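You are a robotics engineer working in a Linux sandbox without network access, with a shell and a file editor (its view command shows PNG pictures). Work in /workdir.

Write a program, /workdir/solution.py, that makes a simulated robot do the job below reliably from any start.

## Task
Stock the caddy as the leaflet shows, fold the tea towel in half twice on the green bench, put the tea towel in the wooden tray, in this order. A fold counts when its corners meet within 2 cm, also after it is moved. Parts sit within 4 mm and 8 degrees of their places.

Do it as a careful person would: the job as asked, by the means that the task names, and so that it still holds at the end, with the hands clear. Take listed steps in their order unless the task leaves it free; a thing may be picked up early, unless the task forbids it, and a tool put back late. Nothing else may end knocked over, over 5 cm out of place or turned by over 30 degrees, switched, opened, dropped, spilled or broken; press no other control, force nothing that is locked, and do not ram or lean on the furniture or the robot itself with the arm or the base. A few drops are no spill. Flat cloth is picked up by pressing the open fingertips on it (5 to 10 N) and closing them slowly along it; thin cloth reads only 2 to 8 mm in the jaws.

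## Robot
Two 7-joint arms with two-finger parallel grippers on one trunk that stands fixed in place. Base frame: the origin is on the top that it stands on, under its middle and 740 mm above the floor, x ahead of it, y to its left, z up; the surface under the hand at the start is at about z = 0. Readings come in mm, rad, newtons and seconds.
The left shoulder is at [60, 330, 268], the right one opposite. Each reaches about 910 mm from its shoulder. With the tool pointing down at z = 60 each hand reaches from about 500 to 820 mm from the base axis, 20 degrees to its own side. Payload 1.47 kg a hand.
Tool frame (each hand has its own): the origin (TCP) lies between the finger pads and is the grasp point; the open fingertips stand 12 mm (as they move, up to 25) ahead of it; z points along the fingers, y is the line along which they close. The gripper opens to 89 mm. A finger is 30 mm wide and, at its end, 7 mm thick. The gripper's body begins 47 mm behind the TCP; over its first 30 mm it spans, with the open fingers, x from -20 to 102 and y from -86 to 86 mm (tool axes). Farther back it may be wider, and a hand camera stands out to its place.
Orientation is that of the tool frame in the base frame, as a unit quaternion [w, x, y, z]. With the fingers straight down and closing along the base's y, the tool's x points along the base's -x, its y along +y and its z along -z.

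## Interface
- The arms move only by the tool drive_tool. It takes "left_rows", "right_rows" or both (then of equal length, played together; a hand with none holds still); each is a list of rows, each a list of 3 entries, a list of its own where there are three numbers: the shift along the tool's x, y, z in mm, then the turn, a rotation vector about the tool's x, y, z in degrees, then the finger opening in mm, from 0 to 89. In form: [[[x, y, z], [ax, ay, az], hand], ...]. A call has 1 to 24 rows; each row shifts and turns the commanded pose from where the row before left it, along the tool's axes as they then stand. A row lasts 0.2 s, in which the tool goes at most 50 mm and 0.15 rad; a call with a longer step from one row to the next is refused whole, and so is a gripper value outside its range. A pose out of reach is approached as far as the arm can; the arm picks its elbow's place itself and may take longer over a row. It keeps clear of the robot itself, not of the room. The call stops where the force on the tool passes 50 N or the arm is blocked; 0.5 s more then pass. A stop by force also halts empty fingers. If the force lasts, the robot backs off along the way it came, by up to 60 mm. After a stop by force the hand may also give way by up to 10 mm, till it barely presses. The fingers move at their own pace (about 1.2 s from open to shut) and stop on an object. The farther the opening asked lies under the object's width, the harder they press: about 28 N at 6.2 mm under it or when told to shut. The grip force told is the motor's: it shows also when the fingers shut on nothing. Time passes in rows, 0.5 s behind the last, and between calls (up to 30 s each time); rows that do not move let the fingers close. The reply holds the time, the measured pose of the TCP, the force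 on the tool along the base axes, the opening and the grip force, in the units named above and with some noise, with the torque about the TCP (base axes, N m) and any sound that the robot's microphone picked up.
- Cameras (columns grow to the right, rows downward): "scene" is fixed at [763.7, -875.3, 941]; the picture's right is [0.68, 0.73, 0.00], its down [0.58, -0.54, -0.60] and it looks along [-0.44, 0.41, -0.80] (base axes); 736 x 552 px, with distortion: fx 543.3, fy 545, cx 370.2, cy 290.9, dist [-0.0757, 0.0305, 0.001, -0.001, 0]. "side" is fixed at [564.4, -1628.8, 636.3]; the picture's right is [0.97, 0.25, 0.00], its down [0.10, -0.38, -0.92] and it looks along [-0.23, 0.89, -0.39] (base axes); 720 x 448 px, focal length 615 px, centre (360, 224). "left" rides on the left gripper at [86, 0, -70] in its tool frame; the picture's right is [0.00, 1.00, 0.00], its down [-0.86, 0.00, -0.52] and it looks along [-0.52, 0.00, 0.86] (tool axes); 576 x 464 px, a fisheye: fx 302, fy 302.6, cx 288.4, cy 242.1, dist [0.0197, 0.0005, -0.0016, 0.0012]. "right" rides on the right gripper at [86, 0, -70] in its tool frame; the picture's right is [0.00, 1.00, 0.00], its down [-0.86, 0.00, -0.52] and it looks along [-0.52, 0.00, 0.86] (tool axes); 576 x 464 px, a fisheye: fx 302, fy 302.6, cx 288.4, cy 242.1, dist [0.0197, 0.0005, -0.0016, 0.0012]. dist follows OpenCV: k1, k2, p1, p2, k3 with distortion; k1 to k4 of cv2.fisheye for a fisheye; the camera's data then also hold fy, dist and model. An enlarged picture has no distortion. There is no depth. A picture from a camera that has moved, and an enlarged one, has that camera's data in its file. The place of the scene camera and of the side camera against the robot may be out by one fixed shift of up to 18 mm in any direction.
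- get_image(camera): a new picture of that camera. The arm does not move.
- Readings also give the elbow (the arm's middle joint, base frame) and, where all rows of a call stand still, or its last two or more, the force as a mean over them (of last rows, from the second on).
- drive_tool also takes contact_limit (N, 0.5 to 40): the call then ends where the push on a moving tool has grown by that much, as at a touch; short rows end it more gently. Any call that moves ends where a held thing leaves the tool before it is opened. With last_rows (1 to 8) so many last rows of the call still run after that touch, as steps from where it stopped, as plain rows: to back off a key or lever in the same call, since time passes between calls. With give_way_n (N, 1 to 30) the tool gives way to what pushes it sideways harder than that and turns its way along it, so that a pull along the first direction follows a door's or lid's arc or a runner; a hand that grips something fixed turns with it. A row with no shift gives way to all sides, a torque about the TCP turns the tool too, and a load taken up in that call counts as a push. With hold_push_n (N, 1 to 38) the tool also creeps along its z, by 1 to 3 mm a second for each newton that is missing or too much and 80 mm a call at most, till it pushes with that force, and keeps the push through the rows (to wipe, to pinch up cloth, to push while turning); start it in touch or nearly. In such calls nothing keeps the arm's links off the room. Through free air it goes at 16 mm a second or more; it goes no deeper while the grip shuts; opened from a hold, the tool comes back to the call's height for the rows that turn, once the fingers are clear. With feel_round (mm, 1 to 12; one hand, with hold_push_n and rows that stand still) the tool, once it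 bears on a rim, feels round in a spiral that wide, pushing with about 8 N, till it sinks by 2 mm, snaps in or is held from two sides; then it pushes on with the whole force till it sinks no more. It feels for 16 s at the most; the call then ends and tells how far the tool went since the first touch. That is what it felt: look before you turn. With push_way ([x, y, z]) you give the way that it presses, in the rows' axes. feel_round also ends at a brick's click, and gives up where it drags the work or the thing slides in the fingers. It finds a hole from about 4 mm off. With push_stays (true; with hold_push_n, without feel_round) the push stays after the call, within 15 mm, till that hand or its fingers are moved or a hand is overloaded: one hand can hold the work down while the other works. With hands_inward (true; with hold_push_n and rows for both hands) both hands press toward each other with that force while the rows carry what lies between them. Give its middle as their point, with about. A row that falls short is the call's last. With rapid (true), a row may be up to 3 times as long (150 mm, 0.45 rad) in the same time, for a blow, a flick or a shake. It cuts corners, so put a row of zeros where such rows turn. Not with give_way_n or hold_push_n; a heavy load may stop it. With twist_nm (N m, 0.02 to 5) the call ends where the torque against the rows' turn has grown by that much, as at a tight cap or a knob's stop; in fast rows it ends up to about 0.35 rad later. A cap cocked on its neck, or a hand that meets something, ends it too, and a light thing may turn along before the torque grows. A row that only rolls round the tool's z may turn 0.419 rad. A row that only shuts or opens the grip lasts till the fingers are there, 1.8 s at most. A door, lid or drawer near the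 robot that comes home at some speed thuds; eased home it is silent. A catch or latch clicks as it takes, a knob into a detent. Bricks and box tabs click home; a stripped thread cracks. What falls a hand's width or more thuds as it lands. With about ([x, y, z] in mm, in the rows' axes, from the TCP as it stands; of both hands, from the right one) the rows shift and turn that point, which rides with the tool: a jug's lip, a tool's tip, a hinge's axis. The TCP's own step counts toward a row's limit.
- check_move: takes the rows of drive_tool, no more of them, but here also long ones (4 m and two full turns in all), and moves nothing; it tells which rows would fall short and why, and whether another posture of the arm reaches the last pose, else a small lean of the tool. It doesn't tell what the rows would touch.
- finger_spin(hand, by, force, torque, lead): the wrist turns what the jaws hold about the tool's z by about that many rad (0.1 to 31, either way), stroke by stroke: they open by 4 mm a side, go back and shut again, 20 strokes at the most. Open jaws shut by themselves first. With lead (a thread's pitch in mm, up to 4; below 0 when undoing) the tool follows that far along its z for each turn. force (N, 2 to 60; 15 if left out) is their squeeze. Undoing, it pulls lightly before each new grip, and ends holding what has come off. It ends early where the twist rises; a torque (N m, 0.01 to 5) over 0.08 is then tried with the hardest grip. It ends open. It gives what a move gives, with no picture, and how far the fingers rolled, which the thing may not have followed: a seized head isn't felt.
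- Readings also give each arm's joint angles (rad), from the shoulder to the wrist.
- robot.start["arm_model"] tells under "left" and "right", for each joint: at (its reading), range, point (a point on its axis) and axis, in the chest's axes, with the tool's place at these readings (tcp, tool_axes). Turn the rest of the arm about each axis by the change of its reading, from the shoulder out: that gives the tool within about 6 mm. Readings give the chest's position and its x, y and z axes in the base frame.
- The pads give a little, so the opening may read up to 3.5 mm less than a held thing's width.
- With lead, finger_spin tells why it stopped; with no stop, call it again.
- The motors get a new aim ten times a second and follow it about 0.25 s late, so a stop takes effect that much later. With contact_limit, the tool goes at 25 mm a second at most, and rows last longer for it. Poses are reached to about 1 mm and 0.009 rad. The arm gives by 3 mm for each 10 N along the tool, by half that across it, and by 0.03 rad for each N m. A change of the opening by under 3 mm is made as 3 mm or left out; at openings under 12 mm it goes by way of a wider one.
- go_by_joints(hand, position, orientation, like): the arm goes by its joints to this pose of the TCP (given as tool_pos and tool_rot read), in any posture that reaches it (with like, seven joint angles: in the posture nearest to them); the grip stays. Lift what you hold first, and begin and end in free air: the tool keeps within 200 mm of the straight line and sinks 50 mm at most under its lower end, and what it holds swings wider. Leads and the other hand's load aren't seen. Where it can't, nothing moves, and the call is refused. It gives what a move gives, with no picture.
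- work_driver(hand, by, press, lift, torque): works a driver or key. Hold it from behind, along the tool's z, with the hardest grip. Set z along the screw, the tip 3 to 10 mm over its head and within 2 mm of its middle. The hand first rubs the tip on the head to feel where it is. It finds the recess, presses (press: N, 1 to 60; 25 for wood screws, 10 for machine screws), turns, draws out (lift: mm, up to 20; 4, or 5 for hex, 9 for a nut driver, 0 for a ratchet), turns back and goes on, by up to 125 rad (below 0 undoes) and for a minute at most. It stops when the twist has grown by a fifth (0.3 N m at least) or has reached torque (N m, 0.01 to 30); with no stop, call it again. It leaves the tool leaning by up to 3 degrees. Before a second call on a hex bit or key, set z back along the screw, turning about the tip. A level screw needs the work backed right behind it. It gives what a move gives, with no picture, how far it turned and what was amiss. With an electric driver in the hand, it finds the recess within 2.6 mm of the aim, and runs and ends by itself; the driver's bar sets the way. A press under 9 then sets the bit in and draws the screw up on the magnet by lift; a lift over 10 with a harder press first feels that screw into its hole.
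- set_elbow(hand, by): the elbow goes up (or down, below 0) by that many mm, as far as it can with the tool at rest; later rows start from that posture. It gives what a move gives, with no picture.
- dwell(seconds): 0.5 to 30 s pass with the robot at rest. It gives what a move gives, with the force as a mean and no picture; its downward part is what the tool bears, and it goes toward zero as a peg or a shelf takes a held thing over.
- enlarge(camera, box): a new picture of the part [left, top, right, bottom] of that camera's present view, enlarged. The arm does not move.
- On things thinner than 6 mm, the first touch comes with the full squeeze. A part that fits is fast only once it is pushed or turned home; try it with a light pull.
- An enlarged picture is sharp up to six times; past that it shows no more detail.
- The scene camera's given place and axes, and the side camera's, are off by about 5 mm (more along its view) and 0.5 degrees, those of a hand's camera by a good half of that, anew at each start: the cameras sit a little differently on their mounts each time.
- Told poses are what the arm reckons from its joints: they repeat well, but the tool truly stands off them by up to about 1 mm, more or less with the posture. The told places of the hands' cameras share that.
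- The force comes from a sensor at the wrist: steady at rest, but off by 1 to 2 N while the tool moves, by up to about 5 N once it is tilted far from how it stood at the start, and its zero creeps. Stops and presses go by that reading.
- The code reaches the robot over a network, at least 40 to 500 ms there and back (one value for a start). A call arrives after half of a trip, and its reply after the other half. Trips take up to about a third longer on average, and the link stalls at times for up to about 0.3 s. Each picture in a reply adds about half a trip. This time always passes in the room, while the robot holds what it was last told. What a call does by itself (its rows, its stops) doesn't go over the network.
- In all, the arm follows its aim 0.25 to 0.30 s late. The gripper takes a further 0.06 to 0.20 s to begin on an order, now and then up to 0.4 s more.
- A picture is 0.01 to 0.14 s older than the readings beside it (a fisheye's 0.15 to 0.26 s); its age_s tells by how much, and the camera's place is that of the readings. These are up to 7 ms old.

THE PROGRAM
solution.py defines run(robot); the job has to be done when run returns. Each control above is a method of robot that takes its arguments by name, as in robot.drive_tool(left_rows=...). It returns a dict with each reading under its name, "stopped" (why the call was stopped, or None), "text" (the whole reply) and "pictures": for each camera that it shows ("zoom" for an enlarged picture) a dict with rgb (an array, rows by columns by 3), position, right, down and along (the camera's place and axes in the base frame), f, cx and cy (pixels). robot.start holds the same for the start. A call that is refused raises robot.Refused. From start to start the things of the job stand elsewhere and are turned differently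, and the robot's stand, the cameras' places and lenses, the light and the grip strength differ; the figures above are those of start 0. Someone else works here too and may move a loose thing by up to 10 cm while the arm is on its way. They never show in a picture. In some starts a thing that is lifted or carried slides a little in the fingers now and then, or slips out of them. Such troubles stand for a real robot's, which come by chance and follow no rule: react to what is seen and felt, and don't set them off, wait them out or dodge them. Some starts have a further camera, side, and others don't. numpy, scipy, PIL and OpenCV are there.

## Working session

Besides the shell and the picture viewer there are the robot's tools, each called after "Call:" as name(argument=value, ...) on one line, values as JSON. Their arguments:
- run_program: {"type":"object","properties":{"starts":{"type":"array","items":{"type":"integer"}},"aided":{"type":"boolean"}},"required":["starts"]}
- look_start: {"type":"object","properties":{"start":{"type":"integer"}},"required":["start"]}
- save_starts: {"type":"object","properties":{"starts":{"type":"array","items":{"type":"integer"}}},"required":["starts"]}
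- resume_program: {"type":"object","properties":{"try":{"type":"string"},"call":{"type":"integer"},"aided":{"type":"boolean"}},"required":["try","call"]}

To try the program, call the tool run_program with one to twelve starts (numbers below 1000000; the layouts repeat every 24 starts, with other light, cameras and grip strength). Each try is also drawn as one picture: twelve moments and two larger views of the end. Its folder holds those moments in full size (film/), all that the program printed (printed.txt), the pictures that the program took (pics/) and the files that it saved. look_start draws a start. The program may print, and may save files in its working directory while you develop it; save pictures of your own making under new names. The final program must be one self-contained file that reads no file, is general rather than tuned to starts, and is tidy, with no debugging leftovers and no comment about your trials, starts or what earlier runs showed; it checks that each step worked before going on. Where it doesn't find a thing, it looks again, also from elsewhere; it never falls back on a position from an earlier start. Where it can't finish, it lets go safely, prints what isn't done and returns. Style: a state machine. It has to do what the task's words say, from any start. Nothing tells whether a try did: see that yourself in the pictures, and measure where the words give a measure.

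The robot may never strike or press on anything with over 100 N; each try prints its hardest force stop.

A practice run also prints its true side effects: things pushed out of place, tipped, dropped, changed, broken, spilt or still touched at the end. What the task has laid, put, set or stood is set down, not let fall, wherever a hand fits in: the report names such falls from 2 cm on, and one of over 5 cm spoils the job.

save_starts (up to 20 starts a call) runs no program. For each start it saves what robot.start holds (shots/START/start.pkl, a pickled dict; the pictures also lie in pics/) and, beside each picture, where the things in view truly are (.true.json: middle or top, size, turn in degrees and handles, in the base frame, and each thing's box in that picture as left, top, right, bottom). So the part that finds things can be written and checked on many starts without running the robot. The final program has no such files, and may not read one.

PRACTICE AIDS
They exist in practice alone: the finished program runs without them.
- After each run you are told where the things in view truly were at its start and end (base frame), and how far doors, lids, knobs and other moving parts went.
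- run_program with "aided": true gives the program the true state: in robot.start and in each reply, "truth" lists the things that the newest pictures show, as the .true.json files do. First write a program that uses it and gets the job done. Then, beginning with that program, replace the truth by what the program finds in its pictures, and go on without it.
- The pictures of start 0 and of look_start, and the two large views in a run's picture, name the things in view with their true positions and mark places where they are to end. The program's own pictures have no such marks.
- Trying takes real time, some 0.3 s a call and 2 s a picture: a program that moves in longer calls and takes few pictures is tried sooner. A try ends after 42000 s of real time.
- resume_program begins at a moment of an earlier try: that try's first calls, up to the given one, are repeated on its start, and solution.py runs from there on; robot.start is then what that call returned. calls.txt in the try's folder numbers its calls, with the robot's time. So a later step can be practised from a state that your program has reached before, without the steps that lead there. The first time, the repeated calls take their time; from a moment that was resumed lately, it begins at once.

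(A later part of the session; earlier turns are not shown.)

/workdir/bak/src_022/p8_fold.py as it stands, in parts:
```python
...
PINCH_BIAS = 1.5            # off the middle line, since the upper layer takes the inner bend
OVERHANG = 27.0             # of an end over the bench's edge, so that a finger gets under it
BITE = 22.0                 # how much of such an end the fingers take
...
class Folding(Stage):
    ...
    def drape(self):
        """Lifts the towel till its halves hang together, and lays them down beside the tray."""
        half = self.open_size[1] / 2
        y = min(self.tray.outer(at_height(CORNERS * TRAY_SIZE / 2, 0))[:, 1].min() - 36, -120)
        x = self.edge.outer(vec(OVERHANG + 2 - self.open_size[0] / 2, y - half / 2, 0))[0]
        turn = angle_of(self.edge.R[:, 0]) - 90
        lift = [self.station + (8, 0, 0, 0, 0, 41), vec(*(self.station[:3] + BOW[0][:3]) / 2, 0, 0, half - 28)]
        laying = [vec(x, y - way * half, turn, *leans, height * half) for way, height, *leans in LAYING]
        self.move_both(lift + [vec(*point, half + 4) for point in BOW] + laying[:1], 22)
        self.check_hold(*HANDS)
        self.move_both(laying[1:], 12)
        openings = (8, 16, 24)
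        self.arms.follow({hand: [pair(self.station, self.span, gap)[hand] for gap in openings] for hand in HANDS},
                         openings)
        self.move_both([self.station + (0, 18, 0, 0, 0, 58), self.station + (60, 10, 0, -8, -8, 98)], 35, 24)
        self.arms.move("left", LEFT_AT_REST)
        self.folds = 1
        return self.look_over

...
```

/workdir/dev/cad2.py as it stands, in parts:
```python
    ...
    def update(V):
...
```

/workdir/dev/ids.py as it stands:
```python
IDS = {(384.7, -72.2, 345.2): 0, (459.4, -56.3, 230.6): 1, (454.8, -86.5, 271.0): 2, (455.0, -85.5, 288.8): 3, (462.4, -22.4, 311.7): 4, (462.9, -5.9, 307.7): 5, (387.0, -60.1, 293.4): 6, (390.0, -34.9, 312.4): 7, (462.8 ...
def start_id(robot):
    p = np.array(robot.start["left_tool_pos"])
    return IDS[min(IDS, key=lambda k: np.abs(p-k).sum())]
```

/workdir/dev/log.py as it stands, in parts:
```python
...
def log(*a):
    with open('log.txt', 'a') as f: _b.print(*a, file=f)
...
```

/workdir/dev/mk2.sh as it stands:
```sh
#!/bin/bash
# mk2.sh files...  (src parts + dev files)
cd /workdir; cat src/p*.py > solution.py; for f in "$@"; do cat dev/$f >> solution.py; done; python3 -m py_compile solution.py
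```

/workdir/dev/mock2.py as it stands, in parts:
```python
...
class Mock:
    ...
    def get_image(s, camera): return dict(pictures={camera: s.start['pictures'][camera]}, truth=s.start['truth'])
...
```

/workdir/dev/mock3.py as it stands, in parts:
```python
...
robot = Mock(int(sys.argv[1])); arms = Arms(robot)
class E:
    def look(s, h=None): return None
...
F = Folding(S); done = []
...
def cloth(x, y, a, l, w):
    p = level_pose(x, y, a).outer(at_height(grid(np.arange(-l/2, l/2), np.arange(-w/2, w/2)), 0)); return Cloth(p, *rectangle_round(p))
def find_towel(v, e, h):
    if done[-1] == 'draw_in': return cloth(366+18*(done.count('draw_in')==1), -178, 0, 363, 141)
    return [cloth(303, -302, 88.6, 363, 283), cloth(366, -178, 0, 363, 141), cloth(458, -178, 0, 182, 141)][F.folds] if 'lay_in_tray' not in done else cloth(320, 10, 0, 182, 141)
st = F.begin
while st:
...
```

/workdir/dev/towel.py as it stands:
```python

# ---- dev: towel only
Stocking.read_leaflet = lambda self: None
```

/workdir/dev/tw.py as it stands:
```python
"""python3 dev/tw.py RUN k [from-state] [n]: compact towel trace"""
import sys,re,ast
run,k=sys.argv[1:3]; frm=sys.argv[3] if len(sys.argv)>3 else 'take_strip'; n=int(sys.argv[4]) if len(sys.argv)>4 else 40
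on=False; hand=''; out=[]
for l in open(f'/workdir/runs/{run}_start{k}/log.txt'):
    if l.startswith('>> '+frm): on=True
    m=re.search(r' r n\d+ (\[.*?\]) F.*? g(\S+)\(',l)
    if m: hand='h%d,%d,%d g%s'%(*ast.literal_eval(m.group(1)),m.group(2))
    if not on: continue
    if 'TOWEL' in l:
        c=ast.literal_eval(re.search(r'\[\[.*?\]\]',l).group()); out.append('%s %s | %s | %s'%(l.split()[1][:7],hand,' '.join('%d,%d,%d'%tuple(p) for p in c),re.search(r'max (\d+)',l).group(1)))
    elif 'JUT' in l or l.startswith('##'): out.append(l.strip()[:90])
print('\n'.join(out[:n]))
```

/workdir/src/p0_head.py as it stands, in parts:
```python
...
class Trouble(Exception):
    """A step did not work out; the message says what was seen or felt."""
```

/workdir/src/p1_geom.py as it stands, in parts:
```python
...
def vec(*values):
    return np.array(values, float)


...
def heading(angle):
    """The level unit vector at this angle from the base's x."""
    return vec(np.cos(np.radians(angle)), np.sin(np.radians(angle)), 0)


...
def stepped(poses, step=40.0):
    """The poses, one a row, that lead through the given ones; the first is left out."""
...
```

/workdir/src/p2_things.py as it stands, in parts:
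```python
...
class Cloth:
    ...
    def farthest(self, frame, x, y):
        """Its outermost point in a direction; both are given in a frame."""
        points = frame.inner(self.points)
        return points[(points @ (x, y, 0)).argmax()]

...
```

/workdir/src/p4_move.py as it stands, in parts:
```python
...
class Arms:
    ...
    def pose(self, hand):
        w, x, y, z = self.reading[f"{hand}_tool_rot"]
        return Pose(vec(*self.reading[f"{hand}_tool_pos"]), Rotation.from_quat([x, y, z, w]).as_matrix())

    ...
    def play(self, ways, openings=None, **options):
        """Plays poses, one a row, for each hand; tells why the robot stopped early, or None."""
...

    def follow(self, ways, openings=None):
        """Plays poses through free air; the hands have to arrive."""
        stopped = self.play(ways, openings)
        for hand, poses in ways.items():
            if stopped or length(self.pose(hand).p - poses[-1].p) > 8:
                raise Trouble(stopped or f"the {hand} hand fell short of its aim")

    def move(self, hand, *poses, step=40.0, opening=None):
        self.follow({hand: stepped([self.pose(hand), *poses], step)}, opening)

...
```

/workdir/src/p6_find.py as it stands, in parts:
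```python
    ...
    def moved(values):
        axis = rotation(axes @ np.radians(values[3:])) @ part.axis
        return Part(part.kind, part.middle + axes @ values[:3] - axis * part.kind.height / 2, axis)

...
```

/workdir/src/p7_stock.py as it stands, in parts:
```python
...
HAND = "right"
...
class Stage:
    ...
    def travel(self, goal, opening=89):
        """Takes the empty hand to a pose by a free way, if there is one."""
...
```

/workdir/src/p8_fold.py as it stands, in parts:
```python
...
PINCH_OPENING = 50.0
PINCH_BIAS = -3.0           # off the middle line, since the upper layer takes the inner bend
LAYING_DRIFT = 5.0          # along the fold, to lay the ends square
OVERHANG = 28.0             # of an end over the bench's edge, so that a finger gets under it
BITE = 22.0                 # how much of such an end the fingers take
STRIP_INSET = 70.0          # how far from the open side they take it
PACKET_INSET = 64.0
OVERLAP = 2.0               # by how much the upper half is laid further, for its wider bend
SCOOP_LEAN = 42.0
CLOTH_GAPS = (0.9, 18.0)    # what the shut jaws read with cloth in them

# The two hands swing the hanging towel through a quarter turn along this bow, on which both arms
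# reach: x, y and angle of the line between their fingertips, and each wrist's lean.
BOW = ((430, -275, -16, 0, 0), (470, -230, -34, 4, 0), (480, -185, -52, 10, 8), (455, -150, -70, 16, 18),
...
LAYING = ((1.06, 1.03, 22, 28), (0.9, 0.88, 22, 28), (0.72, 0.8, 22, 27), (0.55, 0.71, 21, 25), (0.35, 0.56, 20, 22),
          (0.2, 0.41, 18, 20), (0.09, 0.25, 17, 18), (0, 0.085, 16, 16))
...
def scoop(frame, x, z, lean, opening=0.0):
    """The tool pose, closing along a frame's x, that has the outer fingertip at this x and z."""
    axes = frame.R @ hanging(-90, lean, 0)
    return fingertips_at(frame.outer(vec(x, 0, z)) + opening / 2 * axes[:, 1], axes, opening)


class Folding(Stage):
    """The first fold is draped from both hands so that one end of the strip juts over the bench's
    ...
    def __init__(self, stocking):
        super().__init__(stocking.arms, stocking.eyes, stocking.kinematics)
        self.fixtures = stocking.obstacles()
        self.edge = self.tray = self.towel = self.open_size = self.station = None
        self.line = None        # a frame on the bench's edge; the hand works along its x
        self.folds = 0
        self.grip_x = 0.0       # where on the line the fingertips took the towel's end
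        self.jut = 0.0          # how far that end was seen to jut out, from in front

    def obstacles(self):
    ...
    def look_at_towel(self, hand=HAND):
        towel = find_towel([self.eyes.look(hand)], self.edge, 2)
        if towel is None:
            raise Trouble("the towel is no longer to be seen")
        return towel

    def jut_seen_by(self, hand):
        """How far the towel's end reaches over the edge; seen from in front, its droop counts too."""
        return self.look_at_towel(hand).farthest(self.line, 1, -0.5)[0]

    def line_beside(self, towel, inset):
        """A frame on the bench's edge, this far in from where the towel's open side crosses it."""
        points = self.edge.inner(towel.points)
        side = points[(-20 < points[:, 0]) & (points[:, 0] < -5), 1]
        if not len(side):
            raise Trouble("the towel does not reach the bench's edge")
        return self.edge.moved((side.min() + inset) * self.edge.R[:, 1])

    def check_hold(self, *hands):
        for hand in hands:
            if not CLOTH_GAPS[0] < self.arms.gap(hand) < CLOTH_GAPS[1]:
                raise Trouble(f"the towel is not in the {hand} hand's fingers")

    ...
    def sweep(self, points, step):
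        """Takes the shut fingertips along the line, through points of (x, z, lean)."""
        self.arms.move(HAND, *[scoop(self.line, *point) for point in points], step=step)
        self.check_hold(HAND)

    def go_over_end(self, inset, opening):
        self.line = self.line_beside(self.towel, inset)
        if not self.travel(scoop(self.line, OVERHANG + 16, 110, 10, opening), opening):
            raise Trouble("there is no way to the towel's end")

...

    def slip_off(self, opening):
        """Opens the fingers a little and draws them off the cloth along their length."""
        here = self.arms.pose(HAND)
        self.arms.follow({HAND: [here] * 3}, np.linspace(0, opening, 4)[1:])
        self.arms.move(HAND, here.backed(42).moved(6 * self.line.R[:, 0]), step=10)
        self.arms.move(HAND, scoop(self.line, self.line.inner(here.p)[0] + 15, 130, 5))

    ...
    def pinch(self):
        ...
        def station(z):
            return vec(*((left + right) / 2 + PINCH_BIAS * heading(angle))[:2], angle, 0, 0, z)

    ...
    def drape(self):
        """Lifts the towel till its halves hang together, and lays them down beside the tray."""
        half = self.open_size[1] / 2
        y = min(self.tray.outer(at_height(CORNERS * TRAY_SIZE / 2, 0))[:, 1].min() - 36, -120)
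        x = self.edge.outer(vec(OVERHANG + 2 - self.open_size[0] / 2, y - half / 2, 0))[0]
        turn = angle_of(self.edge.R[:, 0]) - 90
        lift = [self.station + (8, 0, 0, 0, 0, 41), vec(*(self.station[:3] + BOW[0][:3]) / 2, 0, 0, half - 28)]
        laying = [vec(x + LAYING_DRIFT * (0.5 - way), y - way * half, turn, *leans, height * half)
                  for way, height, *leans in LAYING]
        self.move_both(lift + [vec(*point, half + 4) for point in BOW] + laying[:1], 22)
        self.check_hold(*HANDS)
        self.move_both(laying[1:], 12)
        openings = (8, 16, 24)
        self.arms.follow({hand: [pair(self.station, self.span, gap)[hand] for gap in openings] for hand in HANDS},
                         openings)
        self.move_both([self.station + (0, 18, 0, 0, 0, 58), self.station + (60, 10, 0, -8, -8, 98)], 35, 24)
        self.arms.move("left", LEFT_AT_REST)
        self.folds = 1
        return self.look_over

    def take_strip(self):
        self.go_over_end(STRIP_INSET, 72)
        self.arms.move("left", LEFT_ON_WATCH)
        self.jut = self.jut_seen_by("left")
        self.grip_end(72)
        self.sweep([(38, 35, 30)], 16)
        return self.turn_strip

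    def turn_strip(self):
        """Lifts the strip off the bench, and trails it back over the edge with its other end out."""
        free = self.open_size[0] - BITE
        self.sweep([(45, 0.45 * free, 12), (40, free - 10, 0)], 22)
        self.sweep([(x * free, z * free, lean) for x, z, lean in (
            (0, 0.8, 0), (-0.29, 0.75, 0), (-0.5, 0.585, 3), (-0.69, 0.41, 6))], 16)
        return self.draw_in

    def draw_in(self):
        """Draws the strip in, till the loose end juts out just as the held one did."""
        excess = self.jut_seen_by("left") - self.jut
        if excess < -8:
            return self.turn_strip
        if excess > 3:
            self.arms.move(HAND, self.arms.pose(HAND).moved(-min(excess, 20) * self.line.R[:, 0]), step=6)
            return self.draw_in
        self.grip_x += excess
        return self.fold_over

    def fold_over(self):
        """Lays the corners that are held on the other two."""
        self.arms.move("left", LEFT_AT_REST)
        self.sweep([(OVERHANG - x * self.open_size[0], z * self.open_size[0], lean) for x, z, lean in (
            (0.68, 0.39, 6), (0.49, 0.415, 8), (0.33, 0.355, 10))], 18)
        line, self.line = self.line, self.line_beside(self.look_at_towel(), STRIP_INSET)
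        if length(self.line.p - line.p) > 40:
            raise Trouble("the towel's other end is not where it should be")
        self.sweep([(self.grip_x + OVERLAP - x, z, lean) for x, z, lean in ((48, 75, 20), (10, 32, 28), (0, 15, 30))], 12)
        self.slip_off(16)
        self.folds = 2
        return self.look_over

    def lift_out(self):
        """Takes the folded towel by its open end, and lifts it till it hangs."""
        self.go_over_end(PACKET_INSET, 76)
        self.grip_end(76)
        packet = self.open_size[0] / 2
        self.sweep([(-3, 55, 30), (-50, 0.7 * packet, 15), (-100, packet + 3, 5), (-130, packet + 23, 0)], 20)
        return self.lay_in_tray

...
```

```bash
cd /workdir
python3 - <<'E'
p='src/p8_fold.py'; s=open(p).read()
def rep(a,b):
    global s
    assert a in s,a; s=s.replace(a,b)
rep('''PINCH_BIAS = -3.0           # off the middle line, since the upper layer takes the inner bend
LAYING_DRIFT = 5.0          # along the fold, to lay the ends square
OVERHANG = 28.0 ''','OVERHANG = 27.0 ')
rep("BITE = 22.0 ","BITE = 20.0 ")
rep("SCOOP_LEAN = 42.0\n","""SCOOP_LEAN = 42.0
# The outer fingertip's way, in x and z from the bench's edge: down along its own length, to pass
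# under a drooping end, and up on a curve that swings the end out instead of crumpling it.
SCOOPING = ((38, -12), (9, -44), (9, -37), (14, -20), (14, -10), (6, 12))
""")
rep("((left + right) / 2 + PINCH_BIAS * heading(angle))[:2]","(left + right)[:2] / 2")
rep("OVERHANG + 2 - self.open_size[0] / 2","OVERHANG - 2 - self.open_size[0] / 2")
rep('''        laying = [vec(x + LAYING_DRIFT * (0.5 - way), y - way * half, turn, *leans, height * half)
                  for way, height, *leans in LAYING]
''','''        laying = [vec(x, y - way * half, turn, *leans, height * half) for way, height, *leans in LAYING]
''')
a=s.index("    def go_over_end"); b=s.index("    def slip_off")
s=s[:a]+'''    def go_over_end(self, inset):
        self.line = self.line_beside(self.towel, inset)
        if not self.travel(scoop(self.line, OVERHANG + 16, 110, 10, 88), 88):
            raise Trouble("there is no way to the towel's end")

    def grip_end(self):
        """Gets one finger under the end that juts over the bench's edge, and shuts the fingers."""
        self.arms.move(HAND, scoop(self.line, OVERHANG + 16, 50, SCOOP_LEAN, 88), step=30)
        jut, aside, _ = self.look_at_towel().farthest(self.line, 1, -0.5)
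        if not (14 < jut < 45 and -80 < aside < -10):
            raise Trouble("the towel's end does not jut over the bench's edge as it has to")
        first, *way = [scoop(self.line, x, z, SCOOP_LEAN, 88) for x, z in SCOOPING]
        self.arms.move(HAND, first, step=25)
        self.arms.move(HAND, *way, step=5, contact_limit=10)
        openings = np.r_[np.linspace(88, 0, 14)[1:], 0, 0, 0]
        self.arms.follow({HAND: [scoop(self.line, *SCOOPING[-1], SCOOP_LEAN, gap) for gap in openings]}, openings)
        self.check_hold(HAND)

'''+s[b:]
rep("go_over_end(STRIP_INSET, 72)","go_over_end(STRIP_INSET)"); rep("self.grip_end(72)","self.grip_end()")
rep("go_over_end(PACKET_INSET, 76)","go_over_end(PACKET_INSET)"); rep("self.grip_end(76)","self.grip_end()")
rep('''        self.grip_x = 0.0       # where on the line the fingertips took the towel's end
        self.jut = 0.0          # how far that end was seen to jut out, from in front
''','''        self.jut = 0.0          # how far the end that is held was seen to jut out, from in front
        self.excess = 0.0       # how much further the loose end does
''')
rep('''        excess = self.jut_seen_by("left") - self.jut
        if excess < -8:
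            return self.turn_strip
        if excess > 3:
            self.arms.move(HAND, self.arms.pose(HAND).moved(-min(excess, 20) * self.line.R[:, 0]), step=6)
            return self.draw_in
        self.grip_x += excess
        return self.fold_over
''','''        for _ in range(4):
            self.excess = self.jut_seen_by("left") - self.jut
            if self.excess < -10:
                break
            if self.excess < 1:
                return self.fold_over
            self.arms.move(HAND, self.arms.pose(HAND).moved(-min(self.excess + 1, 15) * self.line.R[:, 0]), step=6)
        raise Trouble("the strip's loose end does not come to jut out as it has to")
''')
rep('''        self.sweep([(self.grip_x + OVERLAP - x, z, lean) for x, z, lean in ((48, 75, 20), (10, 32, 28), (0, 15, 30))], 12)
''','''        end = SCOOPING[-1][0] + self.excess + OVERLAP
        self.sweep([(end - 48, 75, 20), (end - 10, 32, 28), (end, 15, 30)], 12)
''')
rep("(-0.69, 0.41, 6))","(-0.68, 0.41, 6))")
open(p,'w').write(s)
p='src/p4_move.py'; s=open(p).read()
rep('''    def follow(self, ways, openings=None):
        """Plays poses through free air; the hands have to arrive."""
        stopped = self.play(ways, openings)''','''    def follow(self, ways, openings=None, **options):
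        """Plays poses through free air; the hands have to arrive."""
        stopped = self.play(ways, openings, **options)''')
rep('''    def move(self, hand, *poses, step=40.0, opening=None):
        self.follow({hand: stepped([self.pose(hand), *poses], step)}, opening)''','''    def move(self, hand, *poses, step=40.0, opening=None, **options):
        self.follow({hand: stepped([self.pose(hand), *poses], step)}, opening, **options)''')
open(p,'w').write(s)
E
cat > dev/var.py <<'E'

# ---- dev: variants
_hold = Folding.check_hold
def _check(self, *h):
    self.eyes.robot.get_image(camera='scene'); return _hold(self, *h)
Folding.check_hold = _check
def _stop(self): self.eyes.look(); return None
Folding.recover = _stop
_run0 = run
def run(robot):
    k = start_id(robot)
    v = dict(OVERHANG=(23., 26., 29.)[k % 3], PACKET_INSET=(66., 54.)[k//3 % 2])
    globals().update(v); log('## variant', v); _run0(robot)
E
python3 dev/mock3.py 0 v | sed -n '/^take_strip/,/^fold_over/p' | cut -c1-150; dev/mk2.sh towel.py ids.py var.py log.py
```

```text
take_strip 57
   20 right 15 [ 522. -179.  129.] [ 0.36  0.29 -0.07  1.94  0.08  1.08  1.82] slack 1.13(j4) ex 6 ey -197 jump 0.10 
   21 left 6 [560.  10. 130.] [0.45 0.66 0.12 1.37 0.04 1.29 0.53] slack 1.23(j4) ex 95 ey 319 jump 0.15 
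   22 right 5 [ 538. -179.   88.] [ 0.25  0.91 -0.04  1.13  0.18  1.82  1.76] slack 1.15(j2) ex 165 ey -192 jump 0.21 
   23 right 3 [ 533. -178.   26.] [ 0.26  0.98 -0.04  1.2   0.18  1.69  1.75] slack 1.08(j2) ex 286 ey -191 jump 0.05 
   24 right 22 [ 501. -179.   50.] [ 0.27  0.81 -0.04  1.41  0.19  1.63  1.75] slack 1.09(j2) ex 265 ey -190 jump 0.02 
   25 right 16 [ 542. -179.   30.] [ 0.25  1.01 -0.04  1.12  0.18  1.73  1.75] slack 1.05(j2) ex 268 ey -191 jump 0.03 
   26 right 3 [ 570. -179.   56.] [ 0.28  0.84 -0.06  1.29  0.16  1.53  1.74] slack 1.11(j2) ex 270 ey -191 jump 0.07 
turn_strip 76
   27 right 15 [ 560. -179.  356.] [ 0.38  0.16 -0.1   1.48  0.02  1.5   1.85] slack 1.20(j7) ex 104 ey -192 jump 0.08 
   28 right 24 [ 290. -179.  164.] [ 0.51 -0.54  0.03  2.71  0.08  1.06  2.06] slack 0.45(j4) ex -70 ey -200 jump 0.08 
draw_in 85
   29 right 3 [ 275. -179.  164.] [ 0.52 -0.59  0.05  2.75  0.09  1.08  2.08] slack 0.41(j4) ex -81 ey -214 jump 0.02 
   30 right 3 [ 260. -179.  164.] [ 0.54 -0.65  0.06  2.78  0.11  1.1   2.1 ] slack 0.38(j4) ex -92 ey -216 jump 0.02 
   31 right 3 [ 245. -179.  165.] [ 0.55 -0.71  0.08  2.81  0.12  1.12  2.12] slack 0.35(j4) ex -102 ey -217 jump 0.02 
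   32 right 3 [ 230. -179.  165.] [ 0.57 -0.77  0.09  2.84  0.14  1.15  2.14] slack 0.31(j4) ex -111 ey -218 jump 0.02 Traceback (most recent call last):
  File "/workdir/dev/mock3.py", line 54, in <module>
    print(st.__name__, round(robot.t)); done.append(st.__name__); st = st()
                                                                       ~~^^
  File "<string>", line 1689, in draw_in
Trouble: the strip's loose end does not come to jut out as it has to
```

```bash
cd /workdir && sed -i 's/(-0.68, 0.41, 6))/(-0.7, 0.41, 6))/' src/p8_fold.py && python3 - <<'E'
p='/workdir/dev/mock3.py'; s=open(p).read()
s=s.replace("cloth(366+18*(done.count('draw_in')==1), -178","cloth(366+EX.pop(), -178").replace("st = F.begin","EX=[0,4,18]\nst = F.begin")
open(p,'w').write(s)
E
python3 dev/mock3.py 0 | cut -c1-150 | tail -12; dev/mk2.sh towel.py ids.py var.py log.py
```

```text
   14 right 18 [ 229. -259.  167.] [ 0.58 -0.73  0.23  2.84 -0.21  1.36  0.8 ] slack 0.32(j4) ex -103 ey -117 jump 0.13 
   15 right 21 [ 229. -114.   35.] [ 0.59 -0.06  0.41  2.74 -0.19  0.71  1.16] slack 0.33(j4) ex -96 ey -113 jump 0.04 
look_over 54
take_strip 57
turn_strip 76
draw_in 85
   30 right 1 [ 263. -179.  164.] [ 0.53 -0.64  0.06  2.77  0.1   1.09  2.1 ] slack 0.39(j4) ex -90 ey -216 jump 0.02 
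fold_over 87
look_over 100
lift_out 104
lay_in_tray 123
look_over 137
```

Call:
run_program(starts=[0,1,2,3,4,5], aided=true)

```text
start 0: the program ran to its end; ended at 117 s after 51 calls; force stops 0; side effects: drying towel is still touched; picture: runs/024_start0/film.png
truly, at the start (base frame, mm): paint caddy middle [183.0, -655.0, 23.0], turned 106.0 degrees; rinsing beaker middle [331.0, -815.0, 35.0], turned 63.0 degrees; purple paint bottle middle [430.0, -783.0, 50.0], turned 177.0 degrees; orange paint bottle middle [425.0, -700.0, 50.0], turned 159.0 degrees; black paint bottle middle [365.0, -703.0, 50.0], turned -179.0 degrees; stubby brush middle [392.0, -639.0, 22.0], turned 99.0 degrees; stubby brush middle [385.0, -597.0, 22.0], turned 99.0 degrees; stubby brush middle [378.0, -556.0, 22.0], turned 99.0 degrees; tea towel middle [300.0, -306.0, 1.0], its own corners [[449.0, -121.0, 1.0], [166.0, -119.0, 1.0], [157.0, -482.0, 1.0], [440.0, -485.0, 1.0]], 100% lying open; green bench top [170.0, -280.0, 0.0], turned 90.0 degrees; towel tray top [320.0, 10.0, 5.0], turned 90.0 degrees; leaflet middle [-30.0, -709.0, 133.0], turned 90.0 degrees; wooden tray middle [320.0, 10.0, 15.0], turned 90.0 degrees
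truly, at the end (base frame, mm): paint caddy middle [183.0, -655.0, 23.0], turned 106.0 degrees; rinsing beaker middle [331.0, -815.0, 35.0], turned 63.0 degrees; purple paint bottle middle [430.0, -783.0, 50.0], turned 177.0 degrees; orange paint bottle middle [425.0, -700.0, 50.0], turned 159.0 degrees; black paint bottle middle [365.0, -703.0, 50.0], turned -179.0 degrees; stubby brush middle [392.0, -639.0, 22.0], turned 99.0 degrees; stubby brush middle [385.0, -597.0, 22.0], turned 99.0 degrees; stubby brush middle [378.0, -556.0, 22.0], turned 99.0 degrees; tea towel middle [366.0, -176.0, 37.0], its own corners [[254.0, -247.0, 154.0], [256.0, -242.0, 149.0], [527.0, -239.0, 2.0], [524.0, -249.0, 1.0]], 40% lying open; green bench top [170.0, -280.0, 0.0], turned 90.0 degrees; towel tray top [320.0, 10.0, 5.0], turned 90.0 degrees; wooden tray middle [320.0, 10.0, 15.0], turned 90.0 degrees

start 1: the program ran to its end; ended at 109 s after 51 calls; force stops 0; side effects: drying towel is still touched; picture: runs/024_start1/film.png
truly, at the start (base frame, mm): paint caddy middle [147.0, -657.0, 23.0], turned 92.0 degrees; rinsing beaker middle [303.0, -824.0, 35.0], turned 66.0 degrees; purple paint bottle middle [423.0, -820.0, 50.0], turned -157.0 degrees; orange paint bottle middle [456.0, -681.0, 50.0], turned -160.0 degrees; black paint bottle middle [254.0, -734.0, 50.0], turned -140.0 degrees; stubby brush middle [398.0, -617.0, 22.0], turned 79.0 degrees; stubby brush middle [406.0, -576.0, 22.0], turned 79.0 degrees; stubby brush middle [414.0, -534.0, 22.0], turned 79.0 degrees; tea towel middle [300.0, -306.0, 1.0], its own corners [[449.0, -121.0, 1.0], [166.0, -119.0, 1.0], [157.0, -482.0, 1.0], [441.0, -484.0, 1.0]], 100%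 lying open; green bench top [170.0, -280.0, 0.0], turned 90.0 degrees; towel tray top [320.0, 10.0, 5.0], turned 90.0 degrees; wooden tray middle [320.0, 10.0, 15.0], turned 90.0 degrees; leaflet middle [-40.0, -644.0, 133.0], turned 94.0 degrees
truly, at the end (base frame, mm): paint caddy middle [147.0, -657.0, 23.0], turned 92.0 degrees; rinsing beaker middle [303.0, -824.0, 35.0], turned 66.0 degrees; purple paint bottle middle [423.0, -820.0, 50.0], turned -157.0 degrees; orange paint bottle middle [456.0, -681.0, 50.0], turned -160.0 degrees; black paint bottle middle [254.0, -734.0, 50.0], turned -140.0 degrees; stubby brush middle [398.0, -617.0, 22.0], turned 79.0 degrees; stubby brush middle [406.0, -576.0, 22.0], turned 79.0 degrees; stubby brush middle [414.0, -534.0, 22.0], turned 79.0 degrees; tea towel middle [364.0, -168.0, 35.0], its own corners [[250.0, -243.0, 147.0], [257.0, -238.0, 143.0], [528.0, -229.0, 2.0], [525.0, -235.0, 1.0]], 42% lying open; green bench top [170.0, -280.0, 0.0], turned 90.0 degrees; towel tray top [320.0, 10.0, 5.0], turned 90.0 degrees; wooden tray middle [320.0, 10.0, 15.0], turned 90.0 degrees

start 2: the program ran to its end; ended at 158 s after 78 calls; force stops 0; side effects: none; picture: runs/024_start2/film.png
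truly, at the start (base frame, mm): paint caddy middle [162.0, -681.0, 23.0], turned 90.0 degrees; rinsing beaker middle [330.0, -733.0, 35.0], turned 93.0 degrees; purple paint bottle middle [425.0, -835.0, 50.0], turned 171.0 degrees; orange paint bottle middle [474.0, -712.0, 50.0], turned -174.0 degrees; black paint bottle middle [265.0, -722.0, 50.0], turned -157.0 degrees; stubby brush middle [402.0, -619.0, 22.0], turned 110.0 degrees; stubby brush middle [388.0, -580.0, 22.0], turned 110.0 degrees; stubby brush middle [374.0, -540.0, 22.0], turned 110.0 degrees; tea towel middle [300.0, -306.0, 1.0], its own corners [[449.0, -121.0, 1.0], [166.0, -119.0, 1.0], [157.0, -482.0, 1.0], [440.0, -485.0, 1.0]], 100% lying open; green bench top [170.0, -280.0, 0.0], turned 90.0 degrees; towel tray top [320.0, 10.0, 5.0], turned 90.0 degrees; leaflet middle [-25.0, -631.0, 133.0], turned 86.0 degrees; wooden tray middle [320.0, 10.0, 15.0], turned 90.0 degrees; brush rest middle [397.0, -577.0, 12.0], turned 110.0 degrees
truly, at the end (base frame, mm): paint caddy middle [162.0, -681.0, 23.0], turned 90.0 degrees; rinsing beaker middle [330.0, -733.0, 35.0], turned 93.0 degrees; purple paint bottle middle [425.0, -835.0, 50.0], turned 171.0 degrees; orange paint bottle middle [474.0, -712.0, 50.0], turned -174.0 degrees; black paint bottle middle [265.0, -722.0, 50.0], turned -157.0 degrees; stubby brush middle [402.0, -619.0, 22.0], turned 110.0 degrees; stubby brush middle [388.0, -580.0, 22.0], turned 110.0 degrees; stubby brush middle [374.0, -540.0, 22.0], turned 110.0 degrees; tea towel middle [326.0, 7.0, 9.0], its own corners [[416.0, -62.0, 11.0], [412.0, -56.0, 9.0], [415.0, -54.0, 8.0], [411.0, -62.0, 6.0]], 27% lying open; green bench top [170.0, -280.0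, 0.0], turned 90.0 degrees; towel tray top [320.0, 10.0, 5.0], turned 90.0 degrees; wooden tray middle [320.0, 10.0, 15.0], turned 90.0 degrees

start 3: the program ran to its end; ended at 114 s after 51 calls; force stops 0; side effects: drying towel is still touched; picture: runs/024_start3/film.png
truly, at the start (base frame, mm): paint caddy middle [192.0, -643.0, 23.0], turned 87.0 degrees; rinsing beaker middle [372.0, -759.0, 35.0], turned 86.0 degrees; purple paint bottle middle [477.0, -761.0, 50.0], turned -157.0 degrees; orange paint bottle middle [310.0, -605.0, 50.0], turned 165.0 degrees; black paint bottle middle [353.0, -672.0, 50.0], turned -164.0 degrees; stubby brush middle [444.0, -601.0, 22.0], turned 111.0 degrees; stubby brush middle [429.0, -562.0, 22.0], turned 111.0 degrees; stubby brush middle [414.0, -522.0, 22.0], turned 111.0 degrees; tea towel middle [300.0, -306.0, 1.0], its own corners [[449.0, -121.0, 1.0], [166.0, -119.0, 1.0], [157.0, -482.0, 1.0], [440.0, -485.0, 1.0]], 100% lying open; green bench top [170.0, -280.0, 0.0], turned 90.0 degrees; towel tray top [320.0, 10.0, 5.0], turned 90.0 degrees; leaflet middle [-11.0, -643.0, 133.0], turned 98.0 degrees; wooden tray middle [320.0, 10.0, 15.0], turned 90.0 degrees
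truly, at the end (base frame, mm): paint caddy middle [192.0, -643.0, 23.0], turned 87.0 degrees; rinsing beaker middle [372.0, -759.0, 35.0], turned 86.0 degrees; purple paint bottle middle [477.0, -761.0, 50.0], turned -157.0 degrees; orange paint bottle middle [310.0, -605.0, 50.0], turned 165.0 degrees; black paint bottle middle [353.0, -672.0, 50.0], turned -164.0 degrees; stubby brush middle [444.0, -601.0, 22.0], turned 111.0 degrees; stubby brush middle [429.0, -562.0, 22.0], turned 111.0 degrees; stubby brush middle [414.0, -522.0, 22.0], turned 111.0 degrees; tea towel middle [368.0, -172.0, 37.0], its own corners [[256.0, -246.0, 152.0], [258.0, -239.0, 148.0], [531.0, -234.0, 2.0], [528.0, -240.0, 1.0]], 41% lying open; green bench top [170.0, -280.0, 0.0], turned 90.0 degrees; towel tray top [320.0, 10.0, 5.0], turned 90.0 degrees; wooden tray middle [320.0, 10.0, 15.0], turned 90.0 degrees

start 4: the program ran to its end; ended at 164 s after 80 calls; force stops 0; side effects: none; picture: runs/024_start4/film.png
truly, at the start (base frame, mm): paint caddy middle [155.0, -664.0, 23.0], turned 78.0 degrees; rinsing beaker middle [307.0, -774.0, 35.0], turned 100.0 degrees; purple paint bottle middle [331.0, -856.0, 50.0], turned -142.0 degrees; orange paint bottle middle [398.0, -725.0, 50.0], turned -159.0 degrees; black paint bottle middle [317.0, -693.0, 50.0], turned 168.0 degrees; stubby brush middle [431.0, -611.0, 22.0], turned 112.0 degrees; stubby brush middle [416.0, -572.0, 22.0], turned 112.0 degrees; stubby brush middle [401.0, -533.0, 22.0], turned 112.0 degrees; tea towel middle [300.0, -306.0, 1.0], its own corners [[449.0, -121.0, 1.0], [166.0, -119.0, 1.0], [157.0, -482.0, 1.0], [441.0, -484.0, 1.0]], 100% lying open; green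 bench top [170.0, -280.0, 0.0], turned 90.0 degrees; towel tray top [320.0, 10.0, 5.0], turned 90.0 degrees; leaflet middle [-37.0, -630.0, 133.0], turned 90.0 degrees; wooden tray middle [320.0, 10.0, 15.0], turned 90.0 degrees
truly, at the end (base frame, mm): paint caddy middle [155.0, -664.0, 23.0], turned 78.0 degrees; rinsing beaker middle [307.0, -774.0, 35.0], turned 100.0 degrees; purple paint bottle middle [331.0, -856.0, 50.0], turned -142.0 degrees; orange paint bottle middle [398.0, -725.0, 50.0], turned -159.0 degrees; black paint bottle middle [317.0, -693.0, 50.0], turned 168.0 degrees; stubby brush middle [431.0, -611.0, 22.0], turned 112.0 degrees; stubby brush middle [416.0, -572.0, 22.0], turned 112.0 degrees; stubby brush middle [401.0, -533.0, 22.0], turned 112.0 degrees; tea towel middle [320.0, 5.0, 9.0], its own corners [[413.0, -58.0, 11.0], [409.0, -52.0, 9.0], [411.0, -54.0, 7.0], [408.0, -61.0, 6.0]], 27% lying open; green bench top [170.0, -280.0, 0.0], turned 90.0 degrees; towel tray top [320.0, 10.0, 5.0], turned 90.0 degrees; wooden tray middle [320.0, 10.0, 15.0], turned 90.0 degrees

start 5: the program ran to its end; ended at 168 s after 80 calls; force stops 0; side effects: none; picture: runs/024_start5/film.png
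truly, at the start (base frame, mm): paint caddy middle [169.0, -615.0, 23.0], turned 91.0 degrees; rinsing beaker middle [196.0, -850.0, 35.0], turned 82.0 degrees; purple paint bottle middle [465.0, -760.0, 50.0], turned -170.0 degrees; orange paint bottle middle [393.0, -692.0, 50.0], turned 168.0 degrees; black paint bottle middle [335.0, -712.0, 50.0], turned 172.0 degrees; stubby brush middle [430.0, -621.0, 22.0], turned 82.0 degrees; stubby brush middle [436.0, -580.0, 22.0], turned 82.0 degrees; stubby brush middle [442.0, -538.0, 22.0], turned 82.0 degrees; tea towel middle [300.0, -306.0, 1.0], its own corners [[449.0, -121.0, 1.0], [166.0, -119.0, 1.0], [157.0, -482.0, 1.0], [440.0, -485.0, 1.0]], 100% lying open; green bench top [170.0, -280.0, 0.0], turned 90.0 degrees; towel tray top [320.0, 10.0, 5.0], turned 90.0 degrees; leaflet middle [-44.0, -644.0, 133.0], turned 95.0 degrees; wooden tray middle [320.0, 10.0, 15.0], turned 90.0 degrees
truly, at the end (base frame, mm): paint caddy middle [169.0, -615.0, 23.0], turned 91.0 degrees; rinsing beaker middle [196.0, -850.0, 35.0], turned 82.0 degrees; purple paint bottle middle [465.0, -760.0, 50.0], turned -170.0 degrees; orange paint bottle middle [393.0, -692.0, 50.0], turned 168.0 degrees; black paint bottle middle [335.0, -712.0, 50.0], turned 172.0 degrees; stubby brush middle [430.0, -621.0, 22.0], turned 82.0 degrees; stubby brush middle [436.0, -580.0, 22.0], turned 82.0 degrees; stubby brush middle [442.0, -538.0, 22.0], turned 82.0 degrees; tea towel middle [321.0, 9.0, 15.0], its own corners [[421.0, -61.0, 7.0], [420.0, -49.0, 7.0], [422.0, -48.0, 6.0], [258.0, -57.0, 10.0]], 26% lying open; green bench top [170.0, -280.0, 0.0], turned 90.0 degrees; towel tray top [320.0, 10.0, 5.0], turned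 90.0 degrees; wooden tray middle [320.0, 10.0, 15.0], turned 90.0 degrees
```

```bash
cd /workdir; f(){ python3 dev/tw.py 024 $1 take_strip 60 | awk '{k=$1$2$3; if(k!=p || $1=="JUT")print; p=k}'; }; for k in 0 1 3; do echo s$k; f $k | grep -vE 'h5[5-7].,' | head -12; done; for k in 2 4 5; do echo s$k; f $k | grep -vE 'h5[5-7].,.*,(5.|35.) |h43.,|h23.,' ; done
```

```text
s0
JUT 24.2
take_st h499,-176,49 g88.5 | 545,-245,14 540,-241,10 183,-241,1 183,-249,3 | 362
take_st h542,-176,30 g2.4 | 543,-246,20 540,-241,13 183,-241,1 184,-249,3 | 361
turn_st h284,-175,164 g2.4 | 279,-247,154 281,-241,149 540,-238,-40 529,-248,-39 | 325
draw_in h284,-175,164 g2.4 | 278,-247,155 280,-241,149 538,-238,-40 531,-249,-39 | 325
JUT 40.4
draw_in h269,-176,163 g2.4 | 263,-247,154 265,-242,149 540,-238,-20 538,-248,-19 | 327
JUT 33.3
draw_in h259,-176,163 g2.4 | 254,-247,154 255,-241,149 527,-239,2 523,-249,1 | 313
JUT 5.1
## PRINT draw_in: the strip's loose end does not come to jut out as it has to
## END
s1
JUT 18.2
take_st h498,-166,49 g88.8 | 540,-241,10 536,-236,6 177,-232,1 178,-241,2 | 363
take_st h540,-166,29 g2.4 | 542,-241,10 538,-236,6 177,-232,1 179,-242,2 | 365
turn_st h284,-167,162 g2.4 | 282,-244,148 284,-238,143 534,-230,-45 528,-236,-44 | 318
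draw_in h284,-167,162 g2.4 | 282,-244,148 284,-238,143 533,-230,-45 529,-236,-44 | 317
JUT 38.4
draw_in h268,-167,162 g2.4 | 267,-244,147 268,-238,143 535,-230,-26 534,-236,-26 | 319
JUT 32.3
draw_in h253,-167,162 g2.4 | 251,-244,147 258,-238,143 528,-229,2 525,-235,1 | 313
JUT 5.2
## PRINT draw_in: the strip's loose end does not come to jut out as it has to
## END
s3
JUT 27.4
take_st h500,-170,49 g88.8 | 543,-242,12 540,-237,10 181,-239,1 181,-244,3 | 362
take_st h540,-171,29 g2.8 | 542,-242,16 541,-235,10 181,-239,1 182,-244,3 | 361
turn_st h281,-171,163 g2.8 | 277,-245,152 279,-238,149 533,-233,-39 531,-239,-39 | 320
draw_in h281,-171,163 g2.8 | 278,-245,152 280,-238,149 538,-233,-38 531,-239,-38 | 322
JUT 43.4
draw_in h266,-171,163 g2.8 | 263,-245,152 265,-239,149 540,-234,-14 538,-239,-15 | 323
JUT 34.4
draw_in h258,-172,163 g2.8 | 257,-246,151 258,-239,148 531,-234,2 528,-240,0 | 312
JUT 15.3
## PRINT draw_in: the strip's loose end does not come to jut out as it has to
## END
s2
JUT 29.6
take_st h501,-172,50 g88.5 | 547,-243,15 542,-237,11 186,-235,1 186,-242,3 | 361
take_st h543,-172,30 g2.8 | 545,-243,20 542,-237,14 186,-236,1 186,-243,3 | 360
turn_st h282,-173,163 g2.8 | 278,-246,154 280,-239,150 540,-231,-37 529,-239,-37 | 325
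draw_in h282,-173,163 g2.8 | 277,-246,154 279,-239,150 539,-231,-37 534,-239,-36 | 325
JUT 40.6
draw_in h270,-173,163 g2.8 | 267,-246,154 268,-239,150 543,-232,-11 540,-239,-11 | 322
JUT 29.6
fold_ov h270,-173,163 g2.8 | 266,-246,154 268,-239,150 542,-232,-9 539,-240,-9 | 321
fold_ov h539,-168,35 g2.8 | 543,-239,25 543,-232,17 544,-232,-7 541,-240,-7 | 33
fold_ov h540,-168,34 g15.5 | 550,-239,12 545,-232,8 543,-232,-8 540,-240,-9 | 23
fold_ov h566,-167,71 g15.5 | 547,-240,-5 543,-233,-5 542,-233,-11 539,-240,-10 | 10
lift_ou h500,-172,49 g88.8 | 545,-239,24 541,-233,20 543,-231,19 541,-238,13 | 12
lift_ou h541,-173,30 g4.5 | 542,-240,29 539,-233,24 541,-231,21 542,-238,12 | 17
lift_ou h388,-173,228 g4.5 | 377,-240,226 381,-233,222 386,-233,221 391,-240,216 | 17
lay_in_ h397,4,42 g4.5 | 397,-63,41 397,-55,36 401,-54,34 403,-60,26 | 16
lay_in_ h397,4,42 g17.5 | 410,-61,31 407,-54,27 410,-53,26 408,-60,19 | 12
lay_in_ h419,4,81 g17.5 | 416,-62,11 412,-56,9 415,-54,8 411,-62,6 | 9
## END
s4
JUT 29.3
take_st h501,-178,49 g88.5 | 545,-245,16 541,-239,13 185,-238,1 185,-245,3 | 360
take_st h542,-178,30 g2.5 | 543,-246,21 541,-239,15 185,-238,1 185,-245,3 | 359
turn_st h282,-176,163 g2.5 | 276,-246,155 279,-238,151 537,-235,-38 529,-242,-39 | 325
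draw_in h282,-176,163 g2.5 | 276,-246,155 279,-238,151 539,-235,-37 534,-242,-37 | 326
JUT 42.0
draw_in h268,-176,163 g2.5 | 262,-246,155 264,-238,151 540,-236,-19 538,-243,-20 | 328
JUT 35.2
draw_in h262,-176,163 g2.5 | 257,-246,154 259,-238,150 535,-237,-2 533,-244,-3 | 319
JUT 19.4
fold_ov h429,-177,153 g2.5 | 425,-247,146 431,-239,141 535,-237,-2 532,-244,-3 | 185
fold_ov h529,-173,35 g2.5 | 533,-241,24 532,-234,17 535,-237,-2 533,-244,-3 | 27
fold_ov h529,-173,35 g15.7 | 539,-241,13 535,-234,10 535,-237,-2 532,-244,-3 | 18
fold_ov h556,-174,71 g15.7 | 540,-241,4 536,-235,3 535,-237,-1 533,-244,-2 | 11
lift_ou h500,-192,49 g88.8 | 534,-241,22 531,-235,18 532,-237,16 532,-242,9 | 13
lift_ou h542,-192,31 g4.5 | 531,-241,29 530,-235,23 534,-237,18 535,-242,7 | 22
lift_ou h389,-190,228 g3.9 | 381,-238,219 385,-230,215 395,-234,214 397,-240,209 | 19
lay_in_ h240,-8,223 g3.9 | 231,-56,216 234,-49,211 244,-51,208 247,-57,202 | 21
lay_in_ h399,-10,42 g4.5 | 393,-59,36 393,-51,30 401,-54,26 405,-58,18 | 22
lay_in_ h399,-11,42 g18.5 | 405,-59,31 402,-52,26 406,-54,22 407,-60,12 | 19
lay_in_ h421,-10,81 g18.5 | 413,-58,11 409,-52,9 411,-54,7 408,-61,6 | 10
## END
s5
JUT 34.2
take_st h502,-173,50 g88.9 | 550,-244,14 547,-234,13 190,-239,1 189,-246,3 | 361
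take_st h543,-172,30 g2.9 | 548,-244,20 547,-233,17 190,-239,1 189,-246,3 | 359
turn_st h284,-173,163 g2.9 | 278,-248,157 282,-236,156 536,-233,-41 526,-240,-42 | 326
draw_in h284,-173,163 g2.9 | 279,-248,157 282,-236,156 534,-234,-41 527,-240,-42 | 323
JUT 38.3
draw_in h280,-173,163 g2.9 | 274,-248,157 276,-236,156 536,-234,-40 529,-240,-41 | 328
JUT 39.3
draw_in h273,-174,163 g2.9 | 269,-248,157 271,-236,156 540,-236,-21 535,-242,-24 | 324
JUT 32.2
fold_ov h273,-174,163 g2.9 | 268,-248,157 271,-236,156 538,-235,-21 537,-241,-22 | 324
fold_ov h538,-167,36 g2.9 | 553,-233,21 551,-224,20 539,-235,-23 532,-240,-27 | 53
fold_ov h538,-167,36 g15.6 | 555,-238,16 553,-226,15 540,-236,-22 533,-240,-26 | 48
fold_ov h565,-167,72 g15.6 | 549,-239,-14 546,-228,-18 539,-236,-23 531,-240,-27 | 22
fold_ov h555,-167,154 g15.6 | 549,-239,-15 546,-228,-19 539,-236,-23 532,-240,-27 | 21
lift_ou h502,-184,49 g88.9 | 541,-236,45 539,-224,43 543,-231,32 544,-233,20 | 25
lift_ou h541,-185,30 g11.2 | 548,-236,36 546,-223,36 547,-227,29 548,-232,0 | 37
lift_ou h390,-184,227 g10.9 | 387,-236,234 387,-224,231 390,-227,226 407,-257,38 | 198
lay_in_ h397,-7,41 g11.2 | 399,-59,50 398,-47,47 411,-43,32 256,-57,9 | 157
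lay_in_ h397,-7,41 g17.9 | 410,-59,35 406,-47,35 415,-42,24 258,-57,10 | 158
lay_in_ h419,-7,81 g17.9 | 421,-61,7 420,-49,7 422,-48,6 258,-57,10 | 164
## END
```

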